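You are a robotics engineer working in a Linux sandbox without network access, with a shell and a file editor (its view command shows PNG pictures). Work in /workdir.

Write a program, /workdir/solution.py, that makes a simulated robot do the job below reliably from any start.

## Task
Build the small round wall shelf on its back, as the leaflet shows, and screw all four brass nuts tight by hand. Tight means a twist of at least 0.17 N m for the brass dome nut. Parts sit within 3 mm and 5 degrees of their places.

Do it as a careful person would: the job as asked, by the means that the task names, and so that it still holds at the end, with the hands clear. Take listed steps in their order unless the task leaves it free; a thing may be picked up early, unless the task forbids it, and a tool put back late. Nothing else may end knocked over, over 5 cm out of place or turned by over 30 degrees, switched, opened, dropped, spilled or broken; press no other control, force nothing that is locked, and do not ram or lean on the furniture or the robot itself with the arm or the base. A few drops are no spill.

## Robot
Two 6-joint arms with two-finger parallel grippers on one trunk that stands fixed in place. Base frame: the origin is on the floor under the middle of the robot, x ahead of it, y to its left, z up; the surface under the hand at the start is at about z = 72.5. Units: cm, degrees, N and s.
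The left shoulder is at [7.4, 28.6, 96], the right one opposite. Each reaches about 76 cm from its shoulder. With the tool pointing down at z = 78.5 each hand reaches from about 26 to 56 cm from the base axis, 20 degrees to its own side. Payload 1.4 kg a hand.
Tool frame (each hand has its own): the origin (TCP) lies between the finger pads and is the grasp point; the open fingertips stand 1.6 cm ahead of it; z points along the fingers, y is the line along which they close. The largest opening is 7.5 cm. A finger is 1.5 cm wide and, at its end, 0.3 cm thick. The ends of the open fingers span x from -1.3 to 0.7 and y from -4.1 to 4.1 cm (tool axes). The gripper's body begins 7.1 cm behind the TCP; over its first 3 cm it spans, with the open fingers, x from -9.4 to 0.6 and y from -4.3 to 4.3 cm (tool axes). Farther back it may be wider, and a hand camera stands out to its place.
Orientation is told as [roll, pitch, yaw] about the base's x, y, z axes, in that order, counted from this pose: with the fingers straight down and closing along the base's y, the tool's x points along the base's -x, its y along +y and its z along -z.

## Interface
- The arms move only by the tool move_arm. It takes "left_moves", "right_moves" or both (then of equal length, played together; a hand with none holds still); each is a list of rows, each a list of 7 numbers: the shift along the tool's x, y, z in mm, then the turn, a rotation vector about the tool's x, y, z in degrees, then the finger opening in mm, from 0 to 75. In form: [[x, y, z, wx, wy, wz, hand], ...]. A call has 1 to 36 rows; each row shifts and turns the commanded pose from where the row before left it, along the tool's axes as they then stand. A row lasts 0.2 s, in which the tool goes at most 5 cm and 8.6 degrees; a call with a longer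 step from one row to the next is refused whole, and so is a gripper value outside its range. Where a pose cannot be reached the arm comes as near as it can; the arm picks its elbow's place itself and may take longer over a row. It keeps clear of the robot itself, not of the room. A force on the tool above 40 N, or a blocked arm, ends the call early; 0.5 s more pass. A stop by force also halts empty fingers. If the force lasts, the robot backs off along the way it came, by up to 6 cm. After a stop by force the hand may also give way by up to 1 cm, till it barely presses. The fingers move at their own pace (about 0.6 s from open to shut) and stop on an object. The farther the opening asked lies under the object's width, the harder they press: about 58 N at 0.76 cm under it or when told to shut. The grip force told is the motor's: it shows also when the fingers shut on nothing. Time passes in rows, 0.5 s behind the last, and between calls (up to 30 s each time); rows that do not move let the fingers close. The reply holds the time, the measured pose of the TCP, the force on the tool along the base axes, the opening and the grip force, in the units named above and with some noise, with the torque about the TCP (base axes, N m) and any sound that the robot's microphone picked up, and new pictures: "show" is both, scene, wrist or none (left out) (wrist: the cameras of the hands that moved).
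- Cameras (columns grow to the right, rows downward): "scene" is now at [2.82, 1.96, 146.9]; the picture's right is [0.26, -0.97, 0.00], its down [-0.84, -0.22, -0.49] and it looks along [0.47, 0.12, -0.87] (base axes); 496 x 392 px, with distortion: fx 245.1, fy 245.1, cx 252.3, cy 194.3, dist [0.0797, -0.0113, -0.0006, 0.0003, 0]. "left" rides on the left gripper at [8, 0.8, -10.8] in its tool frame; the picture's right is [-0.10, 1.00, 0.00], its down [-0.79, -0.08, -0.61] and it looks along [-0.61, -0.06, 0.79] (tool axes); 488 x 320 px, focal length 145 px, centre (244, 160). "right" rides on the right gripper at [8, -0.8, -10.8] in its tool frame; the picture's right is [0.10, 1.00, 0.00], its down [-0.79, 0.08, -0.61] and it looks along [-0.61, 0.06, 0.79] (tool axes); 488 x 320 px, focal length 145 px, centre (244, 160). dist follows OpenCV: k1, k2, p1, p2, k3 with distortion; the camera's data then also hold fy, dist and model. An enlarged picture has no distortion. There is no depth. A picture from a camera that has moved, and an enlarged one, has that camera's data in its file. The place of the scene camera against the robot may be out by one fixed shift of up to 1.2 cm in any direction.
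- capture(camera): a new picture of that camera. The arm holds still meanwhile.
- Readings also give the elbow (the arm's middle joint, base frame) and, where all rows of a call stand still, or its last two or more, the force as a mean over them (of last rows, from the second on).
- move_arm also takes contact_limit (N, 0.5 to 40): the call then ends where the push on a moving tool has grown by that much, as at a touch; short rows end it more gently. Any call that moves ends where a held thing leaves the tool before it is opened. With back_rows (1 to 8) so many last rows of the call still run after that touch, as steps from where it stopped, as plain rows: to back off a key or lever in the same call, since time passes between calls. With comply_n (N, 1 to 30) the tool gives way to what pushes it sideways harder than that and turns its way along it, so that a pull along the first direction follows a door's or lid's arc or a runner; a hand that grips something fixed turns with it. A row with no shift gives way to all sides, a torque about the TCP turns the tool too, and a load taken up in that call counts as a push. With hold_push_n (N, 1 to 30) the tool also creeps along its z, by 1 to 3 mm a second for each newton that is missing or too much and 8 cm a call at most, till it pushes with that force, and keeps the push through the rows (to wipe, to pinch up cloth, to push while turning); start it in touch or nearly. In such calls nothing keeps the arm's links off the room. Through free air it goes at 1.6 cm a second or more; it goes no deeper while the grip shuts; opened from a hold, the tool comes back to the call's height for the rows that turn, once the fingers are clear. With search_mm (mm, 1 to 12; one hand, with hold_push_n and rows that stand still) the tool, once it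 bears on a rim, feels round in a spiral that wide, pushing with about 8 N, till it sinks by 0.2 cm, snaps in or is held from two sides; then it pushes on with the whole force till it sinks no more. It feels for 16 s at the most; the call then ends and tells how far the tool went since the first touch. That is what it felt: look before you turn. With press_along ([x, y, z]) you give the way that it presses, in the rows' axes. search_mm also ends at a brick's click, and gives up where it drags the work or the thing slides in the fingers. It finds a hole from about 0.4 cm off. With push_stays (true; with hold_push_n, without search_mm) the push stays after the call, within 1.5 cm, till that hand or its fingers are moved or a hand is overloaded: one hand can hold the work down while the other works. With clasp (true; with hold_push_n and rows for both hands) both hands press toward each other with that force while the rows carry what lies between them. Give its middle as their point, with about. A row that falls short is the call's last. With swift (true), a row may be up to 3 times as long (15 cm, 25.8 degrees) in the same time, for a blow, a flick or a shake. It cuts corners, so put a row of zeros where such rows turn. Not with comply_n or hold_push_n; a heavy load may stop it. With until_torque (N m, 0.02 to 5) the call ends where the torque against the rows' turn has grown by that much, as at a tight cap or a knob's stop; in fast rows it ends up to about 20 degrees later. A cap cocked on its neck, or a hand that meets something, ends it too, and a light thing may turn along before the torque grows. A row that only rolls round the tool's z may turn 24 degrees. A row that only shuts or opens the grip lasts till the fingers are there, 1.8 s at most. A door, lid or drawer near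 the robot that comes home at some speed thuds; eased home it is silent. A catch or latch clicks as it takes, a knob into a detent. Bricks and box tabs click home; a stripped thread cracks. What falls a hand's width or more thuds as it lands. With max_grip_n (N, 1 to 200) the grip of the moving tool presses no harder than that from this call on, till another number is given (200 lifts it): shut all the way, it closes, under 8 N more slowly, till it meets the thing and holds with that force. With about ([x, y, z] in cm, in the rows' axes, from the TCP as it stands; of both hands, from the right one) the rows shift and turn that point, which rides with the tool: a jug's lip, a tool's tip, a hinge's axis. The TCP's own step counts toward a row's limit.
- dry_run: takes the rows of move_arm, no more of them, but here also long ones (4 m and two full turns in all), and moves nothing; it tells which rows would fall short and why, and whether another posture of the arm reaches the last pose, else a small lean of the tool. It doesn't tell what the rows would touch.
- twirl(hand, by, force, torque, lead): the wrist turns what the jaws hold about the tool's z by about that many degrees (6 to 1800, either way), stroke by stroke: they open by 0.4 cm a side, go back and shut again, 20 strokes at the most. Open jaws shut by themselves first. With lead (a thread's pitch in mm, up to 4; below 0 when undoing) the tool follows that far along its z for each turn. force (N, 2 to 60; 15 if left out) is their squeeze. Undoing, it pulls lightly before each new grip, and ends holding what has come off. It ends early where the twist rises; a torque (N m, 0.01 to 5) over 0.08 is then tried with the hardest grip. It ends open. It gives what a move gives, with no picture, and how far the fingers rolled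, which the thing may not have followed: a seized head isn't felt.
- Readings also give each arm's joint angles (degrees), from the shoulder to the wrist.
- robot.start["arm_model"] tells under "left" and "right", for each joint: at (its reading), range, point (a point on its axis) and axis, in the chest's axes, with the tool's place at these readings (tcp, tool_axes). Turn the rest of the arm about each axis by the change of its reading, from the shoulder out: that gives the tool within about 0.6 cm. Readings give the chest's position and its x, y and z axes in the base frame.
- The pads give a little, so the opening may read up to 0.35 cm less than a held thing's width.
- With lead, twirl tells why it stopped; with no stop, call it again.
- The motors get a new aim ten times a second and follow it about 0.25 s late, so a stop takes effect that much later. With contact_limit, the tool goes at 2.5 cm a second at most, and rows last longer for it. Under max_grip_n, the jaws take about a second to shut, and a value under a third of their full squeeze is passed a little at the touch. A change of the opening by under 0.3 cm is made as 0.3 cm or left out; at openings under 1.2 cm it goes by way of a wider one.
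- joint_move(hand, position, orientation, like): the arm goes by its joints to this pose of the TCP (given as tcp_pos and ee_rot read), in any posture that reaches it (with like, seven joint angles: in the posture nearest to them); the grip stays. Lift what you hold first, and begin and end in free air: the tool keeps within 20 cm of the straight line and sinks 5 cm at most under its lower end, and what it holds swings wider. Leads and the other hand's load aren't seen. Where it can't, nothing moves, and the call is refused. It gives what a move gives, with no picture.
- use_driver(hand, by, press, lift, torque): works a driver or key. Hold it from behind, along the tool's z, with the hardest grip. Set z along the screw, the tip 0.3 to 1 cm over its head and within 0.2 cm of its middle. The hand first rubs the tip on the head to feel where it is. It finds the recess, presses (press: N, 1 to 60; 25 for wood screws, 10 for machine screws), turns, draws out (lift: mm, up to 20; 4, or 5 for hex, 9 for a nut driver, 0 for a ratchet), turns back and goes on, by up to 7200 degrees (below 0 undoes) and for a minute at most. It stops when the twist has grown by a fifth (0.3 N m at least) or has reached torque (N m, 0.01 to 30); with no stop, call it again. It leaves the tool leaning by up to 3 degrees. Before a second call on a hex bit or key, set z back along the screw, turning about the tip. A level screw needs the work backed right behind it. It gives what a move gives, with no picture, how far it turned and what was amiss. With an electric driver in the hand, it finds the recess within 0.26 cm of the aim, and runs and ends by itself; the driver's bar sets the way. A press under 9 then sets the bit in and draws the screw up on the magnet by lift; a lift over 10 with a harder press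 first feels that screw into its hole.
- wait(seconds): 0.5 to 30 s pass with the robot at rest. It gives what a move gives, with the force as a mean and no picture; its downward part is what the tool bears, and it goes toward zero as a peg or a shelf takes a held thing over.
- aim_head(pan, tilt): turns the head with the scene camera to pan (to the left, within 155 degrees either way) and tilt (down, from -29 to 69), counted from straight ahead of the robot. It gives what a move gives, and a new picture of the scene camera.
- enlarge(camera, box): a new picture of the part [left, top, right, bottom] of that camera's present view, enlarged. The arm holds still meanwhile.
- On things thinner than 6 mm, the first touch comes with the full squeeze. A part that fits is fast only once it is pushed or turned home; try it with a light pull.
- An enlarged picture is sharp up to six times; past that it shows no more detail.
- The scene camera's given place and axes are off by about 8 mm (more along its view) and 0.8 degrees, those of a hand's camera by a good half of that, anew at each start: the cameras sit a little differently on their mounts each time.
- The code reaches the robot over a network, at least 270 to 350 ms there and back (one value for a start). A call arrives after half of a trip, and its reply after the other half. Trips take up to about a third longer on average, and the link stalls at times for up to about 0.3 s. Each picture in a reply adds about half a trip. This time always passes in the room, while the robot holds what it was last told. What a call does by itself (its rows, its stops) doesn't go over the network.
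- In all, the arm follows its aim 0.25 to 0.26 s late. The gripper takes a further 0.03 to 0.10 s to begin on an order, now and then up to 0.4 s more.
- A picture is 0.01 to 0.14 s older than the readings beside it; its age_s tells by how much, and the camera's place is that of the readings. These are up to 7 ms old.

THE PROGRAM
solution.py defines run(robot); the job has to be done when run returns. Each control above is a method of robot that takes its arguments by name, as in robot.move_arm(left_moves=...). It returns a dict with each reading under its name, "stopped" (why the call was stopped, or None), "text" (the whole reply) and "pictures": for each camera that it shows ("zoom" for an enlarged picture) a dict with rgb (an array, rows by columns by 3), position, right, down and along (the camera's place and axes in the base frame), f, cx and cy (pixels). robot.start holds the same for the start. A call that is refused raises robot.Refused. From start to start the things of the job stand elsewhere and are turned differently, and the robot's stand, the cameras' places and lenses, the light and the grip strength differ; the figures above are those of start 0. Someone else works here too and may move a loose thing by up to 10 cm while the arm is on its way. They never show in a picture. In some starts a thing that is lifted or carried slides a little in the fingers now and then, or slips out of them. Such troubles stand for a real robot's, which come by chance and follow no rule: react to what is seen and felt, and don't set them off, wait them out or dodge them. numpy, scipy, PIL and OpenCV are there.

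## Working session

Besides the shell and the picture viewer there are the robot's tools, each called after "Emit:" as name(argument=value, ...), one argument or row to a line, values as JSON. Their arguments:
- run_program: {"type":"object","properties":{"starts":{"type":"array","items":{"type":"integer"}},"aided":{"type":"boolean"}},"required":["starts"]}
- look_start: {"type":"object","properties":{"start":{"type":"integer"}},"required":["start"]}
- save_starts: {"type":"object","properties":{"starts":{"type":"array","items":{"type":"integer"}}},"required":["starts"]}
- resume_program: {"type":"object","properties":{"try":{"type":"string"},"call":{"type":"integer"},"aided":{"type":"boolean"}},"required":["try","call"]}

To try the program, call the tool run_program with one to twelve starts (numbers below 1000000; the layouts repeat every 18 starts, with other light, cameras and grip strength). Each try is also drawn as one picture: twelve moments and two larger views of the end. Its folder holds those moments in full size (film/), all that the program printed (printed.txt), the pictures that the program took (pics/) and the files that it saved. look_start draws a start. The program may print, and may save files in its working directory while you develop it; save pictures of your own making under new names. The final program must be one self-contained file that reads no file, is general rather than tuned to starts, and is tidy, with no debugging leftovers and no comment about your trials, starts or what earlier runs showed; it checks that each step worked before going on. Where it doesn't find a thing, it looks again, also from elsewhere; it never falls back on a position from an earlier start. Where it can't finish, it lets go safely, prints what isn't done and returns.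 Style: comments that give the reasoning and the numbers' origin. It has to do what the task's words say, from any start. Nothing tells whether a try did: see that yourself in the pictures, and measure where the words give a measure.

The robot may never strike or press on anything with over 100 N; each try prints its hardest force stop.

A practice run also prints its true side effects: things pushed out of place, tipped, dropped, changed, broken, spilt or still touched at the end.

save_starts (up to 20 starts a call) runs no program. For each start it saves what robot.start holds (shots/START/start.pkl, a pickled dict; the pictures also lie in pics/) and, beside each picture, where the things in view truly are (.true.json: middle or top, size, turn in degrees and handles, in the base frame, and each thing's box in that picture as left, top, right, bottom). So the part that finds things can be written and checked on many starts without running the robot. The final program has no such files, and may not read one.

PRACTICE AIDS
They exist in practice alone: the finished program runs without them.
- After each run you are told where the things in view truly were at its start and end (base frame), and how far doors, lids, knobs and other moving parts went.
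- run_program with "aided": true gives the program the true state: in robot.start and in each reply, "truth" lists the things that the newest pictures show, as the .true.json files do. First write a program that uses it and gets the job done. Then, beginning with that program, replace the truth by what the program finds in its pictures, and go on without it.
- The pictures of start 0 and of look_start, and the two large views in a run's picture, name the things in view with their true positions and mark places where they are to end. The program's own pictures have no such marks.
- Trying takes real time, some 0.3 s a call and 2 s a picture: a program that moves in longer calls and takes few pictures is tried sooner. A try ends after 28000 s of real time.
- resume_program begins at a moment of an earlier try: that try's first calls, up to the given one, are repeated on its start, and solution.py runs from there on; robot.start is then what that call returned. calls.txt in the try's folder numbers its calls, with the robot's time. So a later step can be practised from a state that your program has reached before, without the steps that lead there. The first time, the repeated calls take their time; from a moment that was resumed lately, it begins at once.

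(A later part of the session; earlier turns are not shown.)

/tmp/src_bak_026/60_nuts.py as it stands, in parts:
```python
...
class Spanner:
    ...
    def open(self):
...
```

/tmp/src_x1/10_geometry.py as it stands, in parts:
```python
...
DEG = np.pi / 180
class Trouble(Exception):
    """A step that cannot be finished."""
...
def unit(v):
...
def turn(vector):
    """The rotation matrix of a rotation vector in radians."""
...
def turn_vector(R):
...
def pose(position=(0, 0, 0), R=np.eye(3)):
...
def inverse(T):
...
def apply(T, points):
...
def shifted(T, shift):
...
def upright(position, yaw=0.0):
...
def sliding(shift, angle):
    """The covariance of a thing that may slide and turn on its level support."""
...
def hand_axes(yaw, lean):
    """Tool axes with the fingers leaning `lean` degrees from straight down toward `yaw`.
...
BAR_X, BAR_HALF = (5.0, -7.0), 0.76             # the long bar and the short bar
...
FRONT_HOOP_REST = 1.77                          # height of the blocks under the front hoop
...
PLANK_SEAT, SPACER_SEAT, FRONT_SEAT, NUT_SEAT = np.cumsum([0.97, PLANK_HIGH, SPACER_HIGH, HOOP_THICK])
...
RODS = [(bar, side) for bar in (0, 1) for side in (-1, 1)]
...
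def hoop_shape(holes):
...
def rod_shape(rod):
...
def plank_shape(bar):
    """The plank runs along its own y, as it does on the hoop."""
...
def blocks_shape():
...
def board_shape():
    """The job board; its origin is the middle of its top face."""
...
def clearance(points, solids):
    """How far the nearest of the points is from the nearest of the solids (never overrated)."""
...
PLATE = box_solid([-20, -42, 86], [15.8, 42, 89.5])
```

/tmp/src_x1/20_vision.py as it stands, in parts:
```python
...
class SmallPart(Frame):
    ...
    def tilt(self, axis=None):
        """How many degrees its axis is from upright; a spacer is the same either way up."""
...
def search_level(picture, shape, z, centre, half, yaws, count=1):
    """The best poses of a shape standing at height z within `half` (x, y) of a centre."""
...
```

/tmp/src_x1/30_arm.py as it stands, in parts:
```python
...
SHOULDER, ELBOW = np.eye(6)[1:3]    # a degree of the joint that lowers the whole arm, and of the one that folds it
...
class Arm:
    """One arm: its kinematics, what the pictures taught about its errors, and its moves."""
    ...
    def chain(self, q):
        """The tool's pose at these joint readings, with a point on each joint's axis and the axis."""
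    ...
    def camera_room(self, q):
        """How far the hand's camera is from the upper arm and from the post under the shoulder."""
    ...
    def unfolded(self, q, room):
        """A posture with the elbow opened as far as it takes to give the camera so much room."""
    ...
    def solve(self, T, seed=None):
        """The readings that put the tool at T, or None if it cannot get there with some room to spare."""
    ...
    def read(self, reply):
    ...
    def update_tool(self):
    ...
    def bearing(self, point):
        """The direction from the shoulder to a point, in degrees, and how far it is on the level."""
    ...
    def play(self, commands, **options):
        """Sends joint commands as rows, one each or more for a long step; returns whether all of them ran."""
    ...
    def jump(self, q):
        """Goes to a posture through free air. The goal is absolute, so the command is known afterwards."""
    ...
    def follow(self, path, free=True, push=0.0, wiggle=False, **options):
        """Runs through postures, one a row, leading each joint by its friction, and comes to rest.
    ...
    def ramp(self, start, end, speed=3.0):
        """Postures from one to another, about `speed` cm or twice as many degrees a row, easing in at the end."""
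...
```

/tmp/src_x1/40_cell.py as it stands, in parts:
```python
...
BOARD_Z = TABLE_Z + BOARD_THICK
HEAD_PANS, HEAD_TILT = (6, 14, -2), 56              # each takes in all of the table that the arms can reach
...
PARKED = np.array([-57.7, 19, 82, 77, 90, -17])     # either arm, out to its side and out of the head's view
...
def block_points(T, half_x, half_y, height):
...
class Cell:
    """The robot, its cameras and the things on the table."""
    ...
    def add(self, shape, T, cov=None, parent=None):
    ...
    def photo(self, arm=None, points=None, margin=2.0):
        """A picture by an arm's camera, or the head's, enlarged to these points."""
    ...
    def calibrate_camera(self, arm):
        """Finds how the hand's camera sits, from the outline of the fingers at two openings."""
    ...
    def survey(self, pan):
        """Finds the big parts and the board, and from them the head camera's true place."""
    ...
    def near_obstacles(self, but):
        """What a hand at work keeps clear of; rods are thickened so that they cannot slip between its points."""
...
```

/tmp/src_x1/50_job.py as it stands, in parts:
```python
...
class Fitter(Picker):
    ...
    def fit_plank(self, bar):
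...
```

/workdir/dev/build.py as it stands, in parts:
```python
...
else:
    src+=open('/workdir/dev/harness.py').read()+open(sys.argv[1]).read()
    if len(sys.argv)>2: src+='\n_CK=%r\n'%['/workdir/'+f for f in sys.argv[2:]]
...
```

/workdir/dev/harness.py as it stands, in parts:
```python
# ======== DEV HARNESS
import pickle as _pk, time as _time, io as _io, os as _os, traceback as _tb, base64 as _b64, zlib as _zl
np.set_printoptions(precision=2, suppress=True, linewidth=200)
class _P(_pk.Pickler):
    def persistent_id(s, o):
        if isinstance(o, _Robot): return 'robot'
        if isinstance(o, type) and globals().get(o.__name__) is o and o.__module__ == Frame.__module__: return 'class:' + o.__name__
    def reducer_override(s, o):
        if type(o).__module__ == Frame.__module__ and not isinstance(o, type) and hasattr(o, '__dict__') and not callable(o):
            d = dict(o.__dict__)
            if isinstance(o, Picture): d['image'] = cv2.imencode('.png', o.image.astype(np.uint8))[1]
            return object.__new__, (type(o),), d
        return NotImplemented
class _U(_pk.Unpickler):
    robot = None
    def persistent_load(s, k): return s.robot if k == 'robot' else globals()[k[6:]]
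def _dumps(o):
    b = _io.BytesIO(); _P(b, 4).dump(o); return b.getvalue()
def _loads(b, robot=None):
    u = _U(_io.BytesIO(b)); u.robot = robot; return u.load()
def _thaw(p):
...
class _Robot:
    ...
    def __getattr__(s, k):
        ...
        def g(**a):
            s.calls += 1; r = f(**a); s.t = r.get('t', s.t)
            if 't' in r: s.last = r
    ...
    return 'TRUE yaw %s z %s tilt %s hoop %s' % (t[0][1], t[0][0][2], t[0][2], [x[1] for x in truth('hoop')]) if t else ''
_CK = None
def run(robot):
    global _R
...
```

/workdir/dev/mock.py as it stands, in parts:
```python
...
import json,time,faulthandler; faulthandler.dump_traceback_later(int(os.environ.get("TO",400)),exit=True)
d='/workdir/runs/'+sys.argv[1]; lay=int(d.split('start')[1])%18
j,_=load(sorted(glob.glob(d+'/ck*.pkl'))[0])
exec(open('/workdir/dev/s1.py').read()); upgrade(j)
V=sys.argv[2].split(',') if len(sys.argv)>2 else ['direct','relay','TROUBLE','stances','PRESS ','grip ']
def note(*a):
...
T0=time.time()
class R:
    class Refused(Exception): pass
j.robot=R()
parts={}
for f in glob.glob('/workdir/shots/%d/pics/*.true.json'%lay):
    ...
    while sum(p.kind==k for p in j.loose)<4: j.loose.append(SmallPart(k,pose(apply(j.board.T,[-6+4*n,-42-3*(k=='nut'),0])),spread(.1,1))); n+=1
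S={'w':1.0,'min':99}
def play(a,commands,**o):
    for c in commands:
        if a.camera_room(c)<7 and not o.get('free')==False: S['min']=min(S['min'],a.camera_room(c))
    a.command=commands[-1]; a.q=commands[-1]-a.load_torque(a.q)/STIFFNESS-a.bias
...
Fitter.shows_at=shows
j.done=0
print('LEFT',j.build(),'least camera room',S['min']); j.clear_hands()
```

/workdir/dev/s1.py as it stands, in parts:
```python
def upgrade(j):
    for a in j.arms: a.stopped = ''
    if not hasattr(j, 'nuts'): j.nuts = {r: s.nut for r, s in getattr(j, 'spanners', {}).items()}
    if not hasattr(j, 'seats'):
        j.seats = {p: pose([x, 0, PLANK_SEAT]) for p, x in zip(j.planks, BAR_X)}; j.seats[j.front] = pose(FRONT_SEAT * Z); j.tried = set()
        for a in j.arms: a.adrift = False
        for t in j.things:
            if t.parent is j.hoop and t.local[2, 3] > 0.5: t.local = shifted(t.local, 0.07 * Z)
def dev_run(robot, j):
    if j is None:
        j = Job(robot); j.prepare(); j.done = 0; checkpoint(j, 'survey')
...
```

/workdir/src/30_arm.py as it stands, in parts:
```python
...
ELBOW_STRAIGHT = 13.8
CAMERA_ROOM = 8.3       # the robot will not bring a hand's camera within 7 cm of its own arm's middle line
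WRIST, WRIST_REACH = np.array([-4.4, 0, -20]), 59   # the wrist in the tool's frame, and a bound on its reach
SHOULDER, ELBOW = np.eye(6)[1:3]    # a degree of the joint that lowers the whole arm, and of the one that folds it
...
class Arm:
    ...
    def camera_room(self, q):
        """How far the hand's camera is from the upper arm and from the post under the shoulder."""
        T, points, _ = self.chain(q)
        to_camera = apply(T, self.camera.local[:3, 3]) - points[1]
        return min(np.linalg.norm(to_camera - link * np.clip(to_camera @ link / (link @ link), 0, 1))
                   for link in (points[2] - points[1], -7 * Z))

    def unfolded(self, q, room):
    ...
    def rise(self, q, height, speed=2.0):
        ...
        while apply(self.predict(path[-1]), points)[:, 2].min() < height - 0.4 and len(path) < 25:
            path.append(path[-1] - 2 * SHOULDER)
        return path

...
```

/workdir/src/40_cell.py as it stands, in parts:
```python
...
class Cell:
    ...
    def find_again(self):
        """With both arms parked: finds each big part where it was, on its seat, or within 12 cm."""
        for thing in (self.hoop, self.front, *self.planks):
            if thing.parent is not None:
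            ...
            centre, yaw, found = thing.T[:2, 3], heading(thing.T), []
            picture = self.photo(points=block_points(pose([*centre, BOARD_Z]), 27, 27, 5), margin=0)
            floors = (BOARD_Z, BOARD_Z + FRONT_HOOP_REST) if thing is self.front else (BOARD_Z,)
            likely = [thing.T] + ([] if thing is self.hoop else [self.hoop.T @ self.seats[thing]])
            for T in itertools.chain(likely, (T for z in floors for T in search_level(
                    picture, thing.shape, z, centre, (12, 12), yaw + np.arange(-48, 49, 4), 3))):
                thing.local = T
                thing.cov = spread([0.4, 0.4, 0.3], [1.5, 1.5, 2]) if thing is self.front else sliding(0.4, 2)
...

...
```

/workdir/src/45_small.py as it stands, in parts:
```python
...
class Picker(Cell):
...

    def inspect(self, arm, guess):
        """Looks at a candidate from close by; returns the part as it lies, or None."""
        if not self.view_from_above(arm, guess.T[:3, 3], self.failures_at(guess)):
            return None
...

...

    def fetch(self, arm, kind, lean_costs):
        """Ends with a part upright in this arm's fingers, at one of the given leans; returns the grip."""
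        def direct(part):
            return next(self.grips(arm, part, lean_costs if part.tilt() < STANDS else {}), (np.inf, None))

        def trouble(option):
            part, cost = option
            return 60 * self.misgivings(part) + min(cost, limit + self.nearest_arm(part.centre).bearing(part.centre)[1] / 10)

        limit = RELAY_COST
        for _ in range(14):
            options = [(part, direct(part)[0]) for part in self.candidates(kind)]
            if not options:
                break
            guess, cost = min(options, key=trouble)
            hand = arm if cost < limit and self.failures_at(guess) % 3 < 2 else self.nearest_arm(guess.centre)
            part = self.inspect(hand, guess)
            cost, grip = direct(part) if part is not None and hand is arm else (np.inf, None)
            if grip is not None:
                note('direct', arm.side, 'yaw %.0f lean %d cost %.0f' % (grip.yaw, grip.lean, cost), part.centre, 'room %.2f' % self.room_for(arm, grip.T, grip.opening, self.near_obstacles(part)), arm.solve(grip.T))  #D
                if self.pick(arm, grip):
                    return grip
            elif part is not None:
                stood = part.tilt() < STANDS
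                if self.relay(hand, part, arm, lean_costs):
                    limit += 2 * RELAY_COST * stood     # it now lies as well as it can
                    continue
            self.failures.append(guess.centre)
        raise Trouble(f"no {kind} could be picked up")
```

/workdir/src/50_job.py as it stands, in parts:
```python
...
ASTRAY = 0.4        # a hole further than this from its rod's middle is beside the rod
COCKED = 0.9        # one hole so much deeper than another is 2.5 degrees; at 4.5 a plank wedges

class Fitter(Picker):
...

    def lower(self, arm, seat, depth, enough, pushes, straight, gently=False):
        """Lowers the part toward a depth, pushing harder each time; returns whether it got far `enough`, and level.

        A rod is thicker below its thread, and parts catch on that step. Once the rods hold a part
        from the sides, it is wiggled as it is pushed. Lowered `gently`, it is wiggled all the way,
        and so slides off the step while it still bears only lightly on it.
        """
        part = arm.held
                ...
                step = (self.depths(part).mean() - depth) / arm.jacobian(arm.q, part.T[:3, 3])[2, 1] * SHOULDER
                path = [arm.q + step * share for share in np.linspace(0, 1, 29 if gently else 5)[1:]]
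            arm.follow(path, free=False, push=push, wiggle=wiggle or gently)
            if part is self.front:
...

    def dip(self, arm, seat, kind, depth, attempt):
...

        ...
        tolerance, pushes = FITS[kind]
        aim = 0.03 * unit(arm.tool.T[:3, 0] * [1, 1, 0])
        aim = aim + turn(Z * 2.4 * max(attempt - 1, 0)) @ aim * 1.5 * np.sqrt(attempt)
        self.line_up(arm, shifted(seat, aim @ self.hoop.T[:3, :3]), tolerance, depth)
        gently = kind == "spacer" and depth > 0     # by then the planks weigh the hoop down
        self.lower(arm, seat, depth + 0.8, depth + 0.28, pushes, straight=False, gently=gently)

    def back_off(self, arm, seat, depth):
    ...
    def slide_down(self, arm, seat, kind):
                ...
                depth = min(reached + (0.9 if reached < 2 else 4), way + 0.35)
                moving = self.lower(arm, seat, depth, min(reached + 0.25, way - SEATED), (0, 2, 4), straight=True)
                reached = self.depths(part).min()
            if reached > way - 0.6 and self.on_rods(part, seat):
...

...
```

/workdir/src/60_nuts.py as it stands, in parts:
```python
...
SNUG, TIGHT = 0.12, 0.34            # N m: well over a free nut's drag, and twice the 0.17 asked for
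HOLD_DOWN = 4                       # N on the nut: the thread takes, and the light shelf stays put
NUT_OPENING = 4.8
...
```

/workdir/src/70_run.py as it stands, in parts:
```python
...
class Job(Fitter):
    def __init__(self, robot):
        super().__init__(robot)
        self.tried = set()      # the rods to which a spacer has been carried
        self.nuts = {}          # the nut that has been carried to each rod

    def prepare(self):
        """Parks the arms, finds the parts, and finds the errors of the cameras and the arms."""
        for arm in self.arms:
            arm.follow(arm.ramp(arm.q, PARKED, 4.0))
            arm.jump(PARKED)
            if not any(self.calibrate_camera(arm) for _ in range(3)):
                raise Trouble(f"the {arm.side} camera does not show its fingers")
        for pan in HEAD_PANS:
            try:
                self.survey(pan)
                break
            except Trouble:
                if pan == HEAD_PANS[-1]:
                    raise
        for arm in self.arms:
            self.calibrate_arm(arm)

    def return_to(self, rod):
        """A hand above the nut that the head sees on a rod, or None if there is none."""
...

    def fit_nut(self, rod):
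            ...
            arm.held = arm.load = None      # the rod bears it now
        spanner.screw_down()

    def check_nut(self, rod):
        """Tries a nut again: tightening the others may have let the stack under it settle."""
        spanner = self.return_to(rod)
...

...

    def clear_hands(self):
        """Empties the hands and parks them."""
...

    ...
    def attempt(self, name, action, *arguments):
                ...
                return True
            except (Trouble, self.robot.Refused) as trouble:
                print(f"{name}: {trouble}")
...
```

```bash
cd /workdir; cat /tmp/sub.py; cat > /tmp/e1.py <<'E'
exec(open('/tmp/sub.py').read())
# camera against the plate
sub('30_arm', '''CAMERA_ROOM = 8.3       # the robot will not bring a hand's camera within 7 cm of its own arm's middle line
''', '''# The robot will not bring a hand's camera within 7 cm of its own arm's middle line, or within 4 cm
# of the plate. Commands lead the joints, which takes the rest of this room.
CAMERA_ROOM, PLATE_BONUS = 8.3, 3.0
''')
sub('30_arm', '''        """How far the hand's camera is from the upper arm and from the post under the shoulder."""
        T, points, _ = self.chain(q)
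        to_camera = apply(T, self.camera.local[:3, 3]) - points[1]
        return min(np.linalg.norm(to_camera - link * np.clip(to_camera @ link / (link @ link), 0, 1))
                   for link in (points[2] - points[1], -7 * Z))
''', '''        """How far the hand's camera is from the upper arm, the post under the shoulder and the plate."""
        T, points, _ = self.chain(q)
        camera = apply(T, self.camera.local[:3, 3])
        to_camera = camera - points[1]
        return min(clearance(camera[None], [PLATE]) + PLATE_BONUS,
                   *(np.linalg.norm(to_camera - link * np.clip(to_camera @ link / (link @ link), 0, 1))
                     for link in (points[2] - points[1], -7 * Z)))
''')
sub('30_arm', "            path.append(path[-1] - 2 * SHOULDER)\n", "            path.append(self.unfolded(path[-1] - 2 * SHOULDER, CAMERA_ROOM))\n")
# spacers
sub('50_job', '''    def lower(self, arm, seat, depth, enough, pushes, straight, gently=False):
        """Lowers the part toward a depth, pushing harder each time; returns whether it got far `enough`, and level.

        A rod is thicker below its thread, and parts catch on that step. Once the rods hold a part
        from the sides, it is wiggled as it is pushed. Lowered `gently`, it is wiggled all the way,
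        and so slides off the step while it still bears only lightly on it.
        """''', '''    def lower(self, arm, seat, depth, enough, pushes, straight):
        """Lowers the part toward a depth, pushing harder each time; returns whether it got far `enough`, and level.

        It goes `straight` down, or else by the shoulder alone, which is steadier and draws it back
        a little. Once the rods hold a part from the sides, it is wiggled as it is pushed.
        """''')
sub('50_job', "np.linspace(0, 1, 29 if gently else 5)[1:]]", "(0.25, 0.5, 0.75, 1)]")
sub('50_job', "wiggle=wiggle or gently)", "wiggle=wiggle)")
sub('50_job', '''        self.line_up(arm, shifted(seat, aim @ self.hoop.T[:3, :3]), tolerance, depth)
        gently = kind == "spacer" and depth > 0     # by then the planks weigh the hoop down
        self.lower(arm, seat, depth + 0.8, depth + 0.28, pushes, straight=False, gently=gently)
''', '''        if kind == "spacer" and depth > 0:
            aim = aim + 0.12 * back     # as far as the thread's play allows
        self.line_up(arm, shifted(seat, aim @ self.hoop.T[:3, :3]), tolerance, depth)
        self.lower(arm, seat, depth + 0.8, depth + 0.28, pushes, straight=False)
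''')
sub('50_job', '''        aim = 0.03 * unit(arm.tool.T[:3, 0] * [1, 1, 0])
        aim = aim + turn(Z * 2.4 * max(attempt - 1, 0)) @ aim * 1.5 * np.sqrt(attempt)
''', '''        back = unit(arm.tool.T[:3, 0] * [1, 1, 0])
        aim = 0.03 * back + 0.045 * np.sqrt(attempt) * turn(Z * 2.4 * max(attempt - 1, 0)) @ back
''')
sub('50_job', '''                moving = self.lower(arm, seat, depth, min(reached + 0.25, way - SEATED), (0, 2, 4), straight=True)
''', '''                # A spacer has little play. If it is drawn back as it meets the rod's step, it creeps
                # forward off the step under the push; if it meets it from ahead, it stays caught.
                at_step = kind == "spacer" and reached < ROD_STEP + 0.2
                moving = self.lower(arm, seat, depth, min(reached + 0.25, way - SEATED),
                                    (0, 2) if at_step else (0, 2, 4), straight=not at_step)
''')
sub('50_job', '''COCKED = 0.9 ''', '''ROD_STEP = 0.82     # so far below its tip a rod gets thicker, and parts may catch there
COCKED = 0.9 ''')
# a broken-off pick counts against that part
between('45_small', '''    def fetch(self, arm, kind, lean_costs):''', None, '''    def fetch(self, arm, kind, lean_costs):
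        """Ends with a part upright in this arm's fingers, at one of the given leans; returns the grip."""
        def direct(part):
            return next(self.grips(arm, part, lean_costs if part.tilt() < STANDS else {}), (np.inf, None))

        def effort(option):
            part, cost = option
            distance = self.nearest_arm(part.centre).bearing(part.centre)[1]
            return 60 * self.misgivings(part) + min(cost, limit + distance / 10)

        limit = RELAY_COST
        for _ in range(14):
            options = [(part, direct(part)[0]) for part in self.candidates(kind)]
            if not options:
                break
            guess, cost = min(options, key=effort)
            failed = self.failures_at(guess)
            hand = arm if cost < limit and failed % 3 < 2 else self.nearest_arm(guess.centre)
            self.failures.append(guess.centre)      # till it is shown otherwise
            part = self.inspect(hand, guess, failed)
            if part is None:
                continue
            cost, grip = direct(part) if hand is arm else (np.inf, None)
            if grip is not None:
                note('direct', arm.side, 'yaw %.0f lean %d cost %.0f' % (grip.yaw, grip.lean, cost), part.centre, 'room %.2f' % self.room_for(arm, grip.T, grip.opening, self.near_obstacles(part)), arm.solve(grip.T))  #D
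                if self.pick(arm, grip):
                    self.failures.pop()
                    return grip
            else:
                stood = part.tilt() < STANDS
                if self.relay(hand, part, arm, lean_costs):
                    self.failures.pop()
                    limit += 2 * RELAY_COST * stood     # it now lies as well as it can
        raise Trouble(f"no {kind} could be picked up")
''')
sub('45_small', '''    def inspect(self, arm, guess):''', '''    def inspect(self, arm, guess, again):''')
sub('45_small', '''guess.T[:3, 3], self.failures_at(guess)):''', '''guess.T[:3, 3], again):''')
# wider search
sub('40_cell', '''        """With both arms parked: finds each big part where it was, on its seat, or within 12 cm."""
''', '''        """With both arms parked: finds each big part where it was, on its seat, nearby, or anywhere round there."""
''')
sub('40_cell', '''            picture = self.photo(points=block_points(pose([*centre, BOARD_Z]), 27, 27, 5), margin=0)
''', '''            picture = self.photo(points=block_points(pose([*centre, BOARD_Z]), 30, 30, 5), margin=0)
''')
sub('40_cell', '''            for T in itertools.chain(likely, (T for z in floors for T in search_level(
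                    picture, thing.shape, z, centre, (12, 12), yaw + np.arange(-48, 49, 4), 3))):
''', '''            searched = (T for reach, swing in ((12, 48), (20, 180)) for z in floors for T in search_level(
                picture, thing.shape, z, centre, (reach, reach), yaw + np.arange(-swing, swing, 4), 3))
            for T in itertools.chain(likely, searched):
''')
# nuts: go round till none gives
between('70_run', '''    def check_nut(self, rod):''', '''    def clear_hands(self):''', '''    def note_turned(self, rod):
        """Turning one nut may let the stack under the others settle, so they are to be tried again."""
        self.unchecked = [other for other in reversed(self.nuts) if other != rod]

    def check_nuts(self):
        """Goes round the nuts till each has stood the full twist since any of them last gave."""
        for _ in range(3 * len(RODS)):
            rod = self.unchecked[0]
            spanner = self.return_to(rod)
            if spanner is None:
                raise Trouble("one does not show on its rod")
            if not spanner.tighten():
                spanner.screw_down()
            note('CHECKED', rod, spanner.turned)  #D
            self.unchecked.remove(rod)
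            if spanner.turned > SLACK:
                self.note_turned(rod)
            if not self.unchecked:
                return
        raise Trouble("they keep giving")

    def steps(self):
        """The leaflet's steps. Far rods come first, as the hand leans over the near ones."""
        names = {rod: f"{('far', 'near')[rod[0]]} {'left' if rod[1] > 0 else 'right'}" for rod in RODS}
        rods = sorted(RODS, key=lambda rod: rod[1])
        return [("the long plank", self.fit_plank, 0), ("the short plank", self.fit_plank, 1),
                *((f"the {names[rod]} spacer", self.fit_spacer, rod) for rod in rods),
                ("the front hoop", self.fit_front_hoop),
                *((f"the {names[rod]} nut", self.fit_nut, rod) for rod in rods),
                ("the last check of the nuts", self.check_nuts)]

''')
sub('70_run', '''        spanner.screw_down()

    def note_turned''', '''        spanner.screw_down()
        self.note_turned(rod)

    def note_turned''')
sub('70_run', '''        self.nuts = {}          # the nut that has been carried to each rod
''', '''        self.nuts = {}          # the nut that has been carried to each rod
        self.unchecked = []     # the rods whose nuts are to be tried again
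''')
sub('70_run', "except (Trouble, self.robot.Refused) as trouble:", "except (Trouble, self.robot.Refused, np.linalg.LinAlgError) as trouble:")
sub('60_nuts', '''HOLD_DOWN = 4 ''', '''SLACK = 35                          # degrees; on a tight nut, the pads and the wrist give by half of that
HOLD_DOWN = 4 ''')
E
python3 /tmp/e1.py; sed -n '/^def search_level/,/^def /p' src/20_vision.py
```

```text
def sub(f, a, b, n=1):
    s=open(f).read(); assert s.count(a)>=1, (f,a); assert n==0 or s.count(a)==n, (f,a,s.count(a)); open(f,'w').write(s.replace(a,b))
def between(f, a, b, new):
    s=open(f).read(); i=s.index(a); k=s.index(b,i) if b else len(s); open(f,'w').write(s[:i]+new+s[k:])
def search_level(picture, shape, z, centre, half, yaws, count=1):
    """The best poses of a shape standing at height z within `half` (x, y) of a centre."""
    field = picture.edge_field(max(1.0, 0.4 * picture.f / np.linalg.norm(picture.T[:3, 3] - np.r_[centre, z])))
    grid = np.stack(np.meshgrid(np.arange(-half[0], half[0], 0.7), np.arange(-half[1], half[1], 0.7), [0]), -1)
    grid, found = grid.reshape(-1, 3), []
    for yaw in yaws:
        body = Frame(upright(np.r_[centre, z], yaw), shape=shape)
        outline = Outline(picture, body, [body])
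        if len(outline.edges) < 10:
            continue
        points, _, n = (a[::1 + len(outline.edges) // 130] for a in outline.place())
        direction = np.stack([n[:, 0] ** 2 - n[:, 1] ** 2, 2 * n[:, 0] * n[:, 1]], 1)
        pixels = picture.project(points + grid[:, None])
        inside = ((pixels > 0) & (pixels < picture.size - 1)).all(2)
        score = (np.einsum("cnk,nk->cn", picture.sample(pixels, field), direction) * inside).mean(1)
        found += [(score[k], shifted(body.T, grid[k])) for k in np.argsort(-score)[:60]]
    best = []
    for _, T in sorted(found, key=lambda item: -item[0]):
        if all(np.linalg.norm(T[:3, 3] - other[:3, 3]) > 4 for other in best):
            best.append(T)
    return best[:count]


def colour_spots(picture, board, things):Traceback (most recent call last):
  File "/tmp/e1.py", line 3, in <module>
    sub('30_arm', '''CAMERA_ROOM = 8.3       # the robot will not bring a hand's camera within 7 cm of its own arm's middle line
    ~~~^^^^^^^^^^^^^^^^^^^^^^^^^^^^^^^^^^^^^^^^^^^^^^^^^^^^^^^^^^^^^^^^^^^^^^^^^^^^^^^^^^^^^^^^^^^^^^^^^^^^^^^^^^^^^^^^^^^^^^^^^
    ''', '''# The robot will not bring a hand's camera within 7 cm of its own arm's middle line, or within 4 cm
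    ^^^^^^^^^^^^^^^^^^^^^^^^^^^^^^^^^^^^^^^^^^^^^^^^^^^^^^^^^^^^^^^^^^^^^^^^^^^^^^^^^^^^^^^^^^^^^^^^^^^^^^^^^^^
    # of the plate. Commands lead the joints, which takes the rest of this room.
    ^^^^^^^^^^^^^^^^^^^^^^^^^^^^^^^^^^^^^^^^^^^^^^^^^^^^^^^^^^^^^^^^^^^^^^^^^^^^
    CAMERA_ROOM, PLATE_BONUS = 8.3, 3.0
    ^^^^^^^^^^^^^^^^^^^^^^^^^^^^^^^^^^^
    ''')
    ^^^^
  File "<string>", line 2, in sub
FileNotFoundError: [Errno 2] No such file or directory: '30_arm'
```

```bash
cd /workdir; sed -i "s/^exec(open('\/tmp\/sub.py').read())/exec(open('\/tmp\/sub.py').read()); _s,_b=sub,between; sub=lambda f,*a:_s('\/workdir\/src\/'+f+'.py',*a); between=lambda f,*a:_b('\/workdir\/src\/'+f+'.py',*a)/" /tmp/e1.py; python3 /tmp/e1.py; cat >> src/70_run.py <<'E'


def run(robot):
    job = Job(robot)
    left = job.build()
    if not job.attempt("clearing the hands", job.clear_hands):
        left.append("clearing the hands")
    print("Not done: " + ", ".join(left) if left else "The shelf is built and its four nuts are tight.")
E
tail -75 src/70_run.py; cat /tmp/mocks.sh
```

```text
                raise Trouble("one does not show on its rod")
            if not spanner.tighten():
                spanner.screw_down()
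            note('CHECKED', rod, spanner.turned)  #D
            self.unchecked.remove(rod)
            if spanner.turned > SLACK:
                self.note_turned(rod)
            if not self.unchecked:
                return
        raise Trouble("they keep giving")

    def steps(self):
        """The leaflet's steps. Far rods come first, as the hand leans over the near ones."""
        names = {rod: f"{('far', 'near')[rod[0]]} {'left' if rod[1] > 0 else 'right'}" for rod in RODS}
        rods = sorted(RODS, key=lambda rod: rod[1])
        return [("the long plank", self.fit_plank, 0), ("the short plank", self.fit_plank, 1),
                *((f"the {names[rod]} spacer", self.fit_spacer, rod) for rod in rods),
                ("the front hoop", self.fit_front_hoop),
                *((f"the {names[rod]} nut", self.fit_nut, rod) for rod in rods),
                ("the last check of the nuts", self.check_nuts)]

    def clear_hands(self):
        """Empties the hands and parks them."""
        for arm in self.arms:
            if arm.held is not None:
                self.put_back(arm)
            if arm.opening == 0:
                arm.let_go(max(4.0, arm.width + 1.5))
            self.park(arm)

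    def put_back(self, arm):
        """Sets a held part down where it was taken from; a big one that is on the rods stays there."""
        part = arm.held
        if part in self.seats and self.on_rods(part, self.seats[part]):
            return arm.let_go(4.0)
        try:
            self.travel(arm, arm.solve(shifted(arm.taken_from @ inverse(part.local), 4.5 * Z)))
            self.look(arm, [self.photo(arm, outline_points(part), 4)], [part])
            home = arm.taken_from @ inverse(part.local)
            arm.settle(shifted(home, 4 * Z), (0.2, 0.2, 0.5, 1, 1, 1), part.local[:3, 3])
            arm.follow(arm.line(home, 0.7), free=False)
        except Dropped:
            pass
        arm.let_go(max(4.0, arm.width + 1.5))

    def attempt(self, name, action, *arguments):
        """Does a step, beginning anew where it goes wrong; returns whether it was done."""
        for attempt in range(ATTEMPTS):
            try:
                if attempt:
                    self.clear_hands()
                    self.find_again()
                action(*arguments)
                return True
            except (Trouble, self.robot.Refused, np.linalg.LinAlgError) as trouble:
                print(f"{name}: {trouble}")
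                note('TROUBLE', name, repr(trouble))  #D
        return False

    def build(self):
        """Does the steps in their order; returns the names of those left undone."""
        steps = self.steps()
        steps = steps[self.done:getattr(self, 'stop', 99)]  #D
        while steps and self.attempt(*steps[0]):
            self.done += 1; checkpoint(self, steps[0][0])  #D
            steps.pop(0)
        return [name for name, *_ in steps]


def run(robot):
    job = Job(robot)
    left = job.build()
    if not job.attempt("clearing the hands", job.clear_hands):
        left.append("clearing the hands")
    print("Not done: " + ", ".join(left) if left else "The shelf is built and its four nuts are tight.")
cd /workdir
for s in "$@"; do TO=400 python3 -u dev/mock.py 027_start$s direct,relay,TROUBLE,stances > /tmp/m$s.txt 2>&1; done
```

```bash
cd /workdir; cat > /tmp/ed.py <<'E'
exec(open('/tmp/sub.py').read()); _s,_b=sub,between; sub=lambda f,*a:_s('/workdir/src/'+f+'.py',*a); between=lambda f,*a:_b('/workdir/src/'+f+'.py',*a)
E
cat > /tmp/e2.py <<'E'
exec(open('/tmp/ed.py').read())
between('70_run','    def prepare(self):','    def return_to(', '''    def prepare(self):
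        """Parks the arms, finds how their cameras sit, and finds the big parts."""
        for arm in self.arms:
            arm.follow(arm.ramp(arm.q, PARKED, 4.0))
            arm.jump(PARKED)
            if not any(self.calibrate_camera(arm) for _ in range(3)):
                raise Trouble(f"the {arm.side} camera does not show its fingers")
        for pan in HEAD_PANS:
            try:
                return self.survey(pan)
            except self.mishaps as trouble:
                print(f"the first look round: {trouble}")
        raise Trouble("the parts were not found")

''')
sub('70_run','''        self.tried = set()   ''','''        self.mishaps = Trouble, robot.Refused, ValueError   # the last comes from a fit to a useless picture
        self.done = 0  #D
        self.tried = set()   ''')
sub('70_run','except (Trouble, self.robot.Refused, np.linalg.LinAlgError) as trouble:','except self.mishaps as trouble:')
sub('70_run','''        return [("the long plank", self.fit_plank, 0), ("the short plank", self.fit_plank, 1),
''','''        return [*((f"the check of the {arm.side} arm", self.calibrate_arm, arm) for arm in self.arms),
                ("the long plank", self.fit_plank, 0), ("the short plank", self.fit_plank, 1),
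''')
sub('70_run','''                note('TROUBLE', name, repr(trouble))  #D
''','''                note('TROUBLE', name, repr(trouble), _tb.format_exc() if isinstance(trouble, ValueError) else '')  #D
''')
between('70_run','def run(robot):',None,'''def run(robot):
    job = Job(robot)
    try:
        job.prepare()
    except job.mishaps as trouble:
        print(f"Nothing is built: {trouble}")
        return
    checkpoint(job, 'survey')  #D
    left = job.build()
    if not job.attempt("clearing the hands", job.clear_hands):
        left.append("clearing the hands")
    print("Not done: " + ", ".join(left) if left else "The shelf is built and its four nuts are tight.")
''')
_s('/workdir/dev/harness.py','''_CK = None
def run(robot):''','''_CK = None; _run = run; _CAP = 9300
def run(robot):''')
_s('/workdir/dev/harness.py','''            s.calls += 1; r = f(**a)''','''            if _time.time() - _T0 > _CAP: raise RuntimeError('dev time cap')
            s.calls += 1; r = f(**a)''')
open('/workdir/dev/s1.py','w').write('''def upgrade(j):
    for a in j.arms: a.stopped = ''
    if not hasattr(j, 'nuts'): j.nuts = {r: s.nut for r, s in getattr(j, 'spanners', {}).items()}
    if not hasattr(j, 'unchecked'): j.unchecked = []
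    j.mishaps = Trouble, ValueError, getattr(j.robot, 'Refused', Trouble)
def dev_run(robot, j):
    if j is None: return _run(robot)
    left = j.build()
    j.clear_hands(); print('LEFT', left)
''')
E
python3 /tmp/e2.py; (sh /tmp/mocks.sh 39 40 52 47 36 38 &  sh /tmp/mocks.sh 51 45 42 41 50 37; wait); for s in 39 40 52 47 51 45 42 41 50 37 36 38; do echo "== $s: $(grep -c relay /tmp/m$s.txt) relays; $(grep TROUBLE /tmp/m$s.txt | head -3) $(tail -1 /tmp/m$s.txt)"; done
```

```text
Still running in the background as job /tmp/bash_jobs.1000/5478203a8055 (pid 10203).
```

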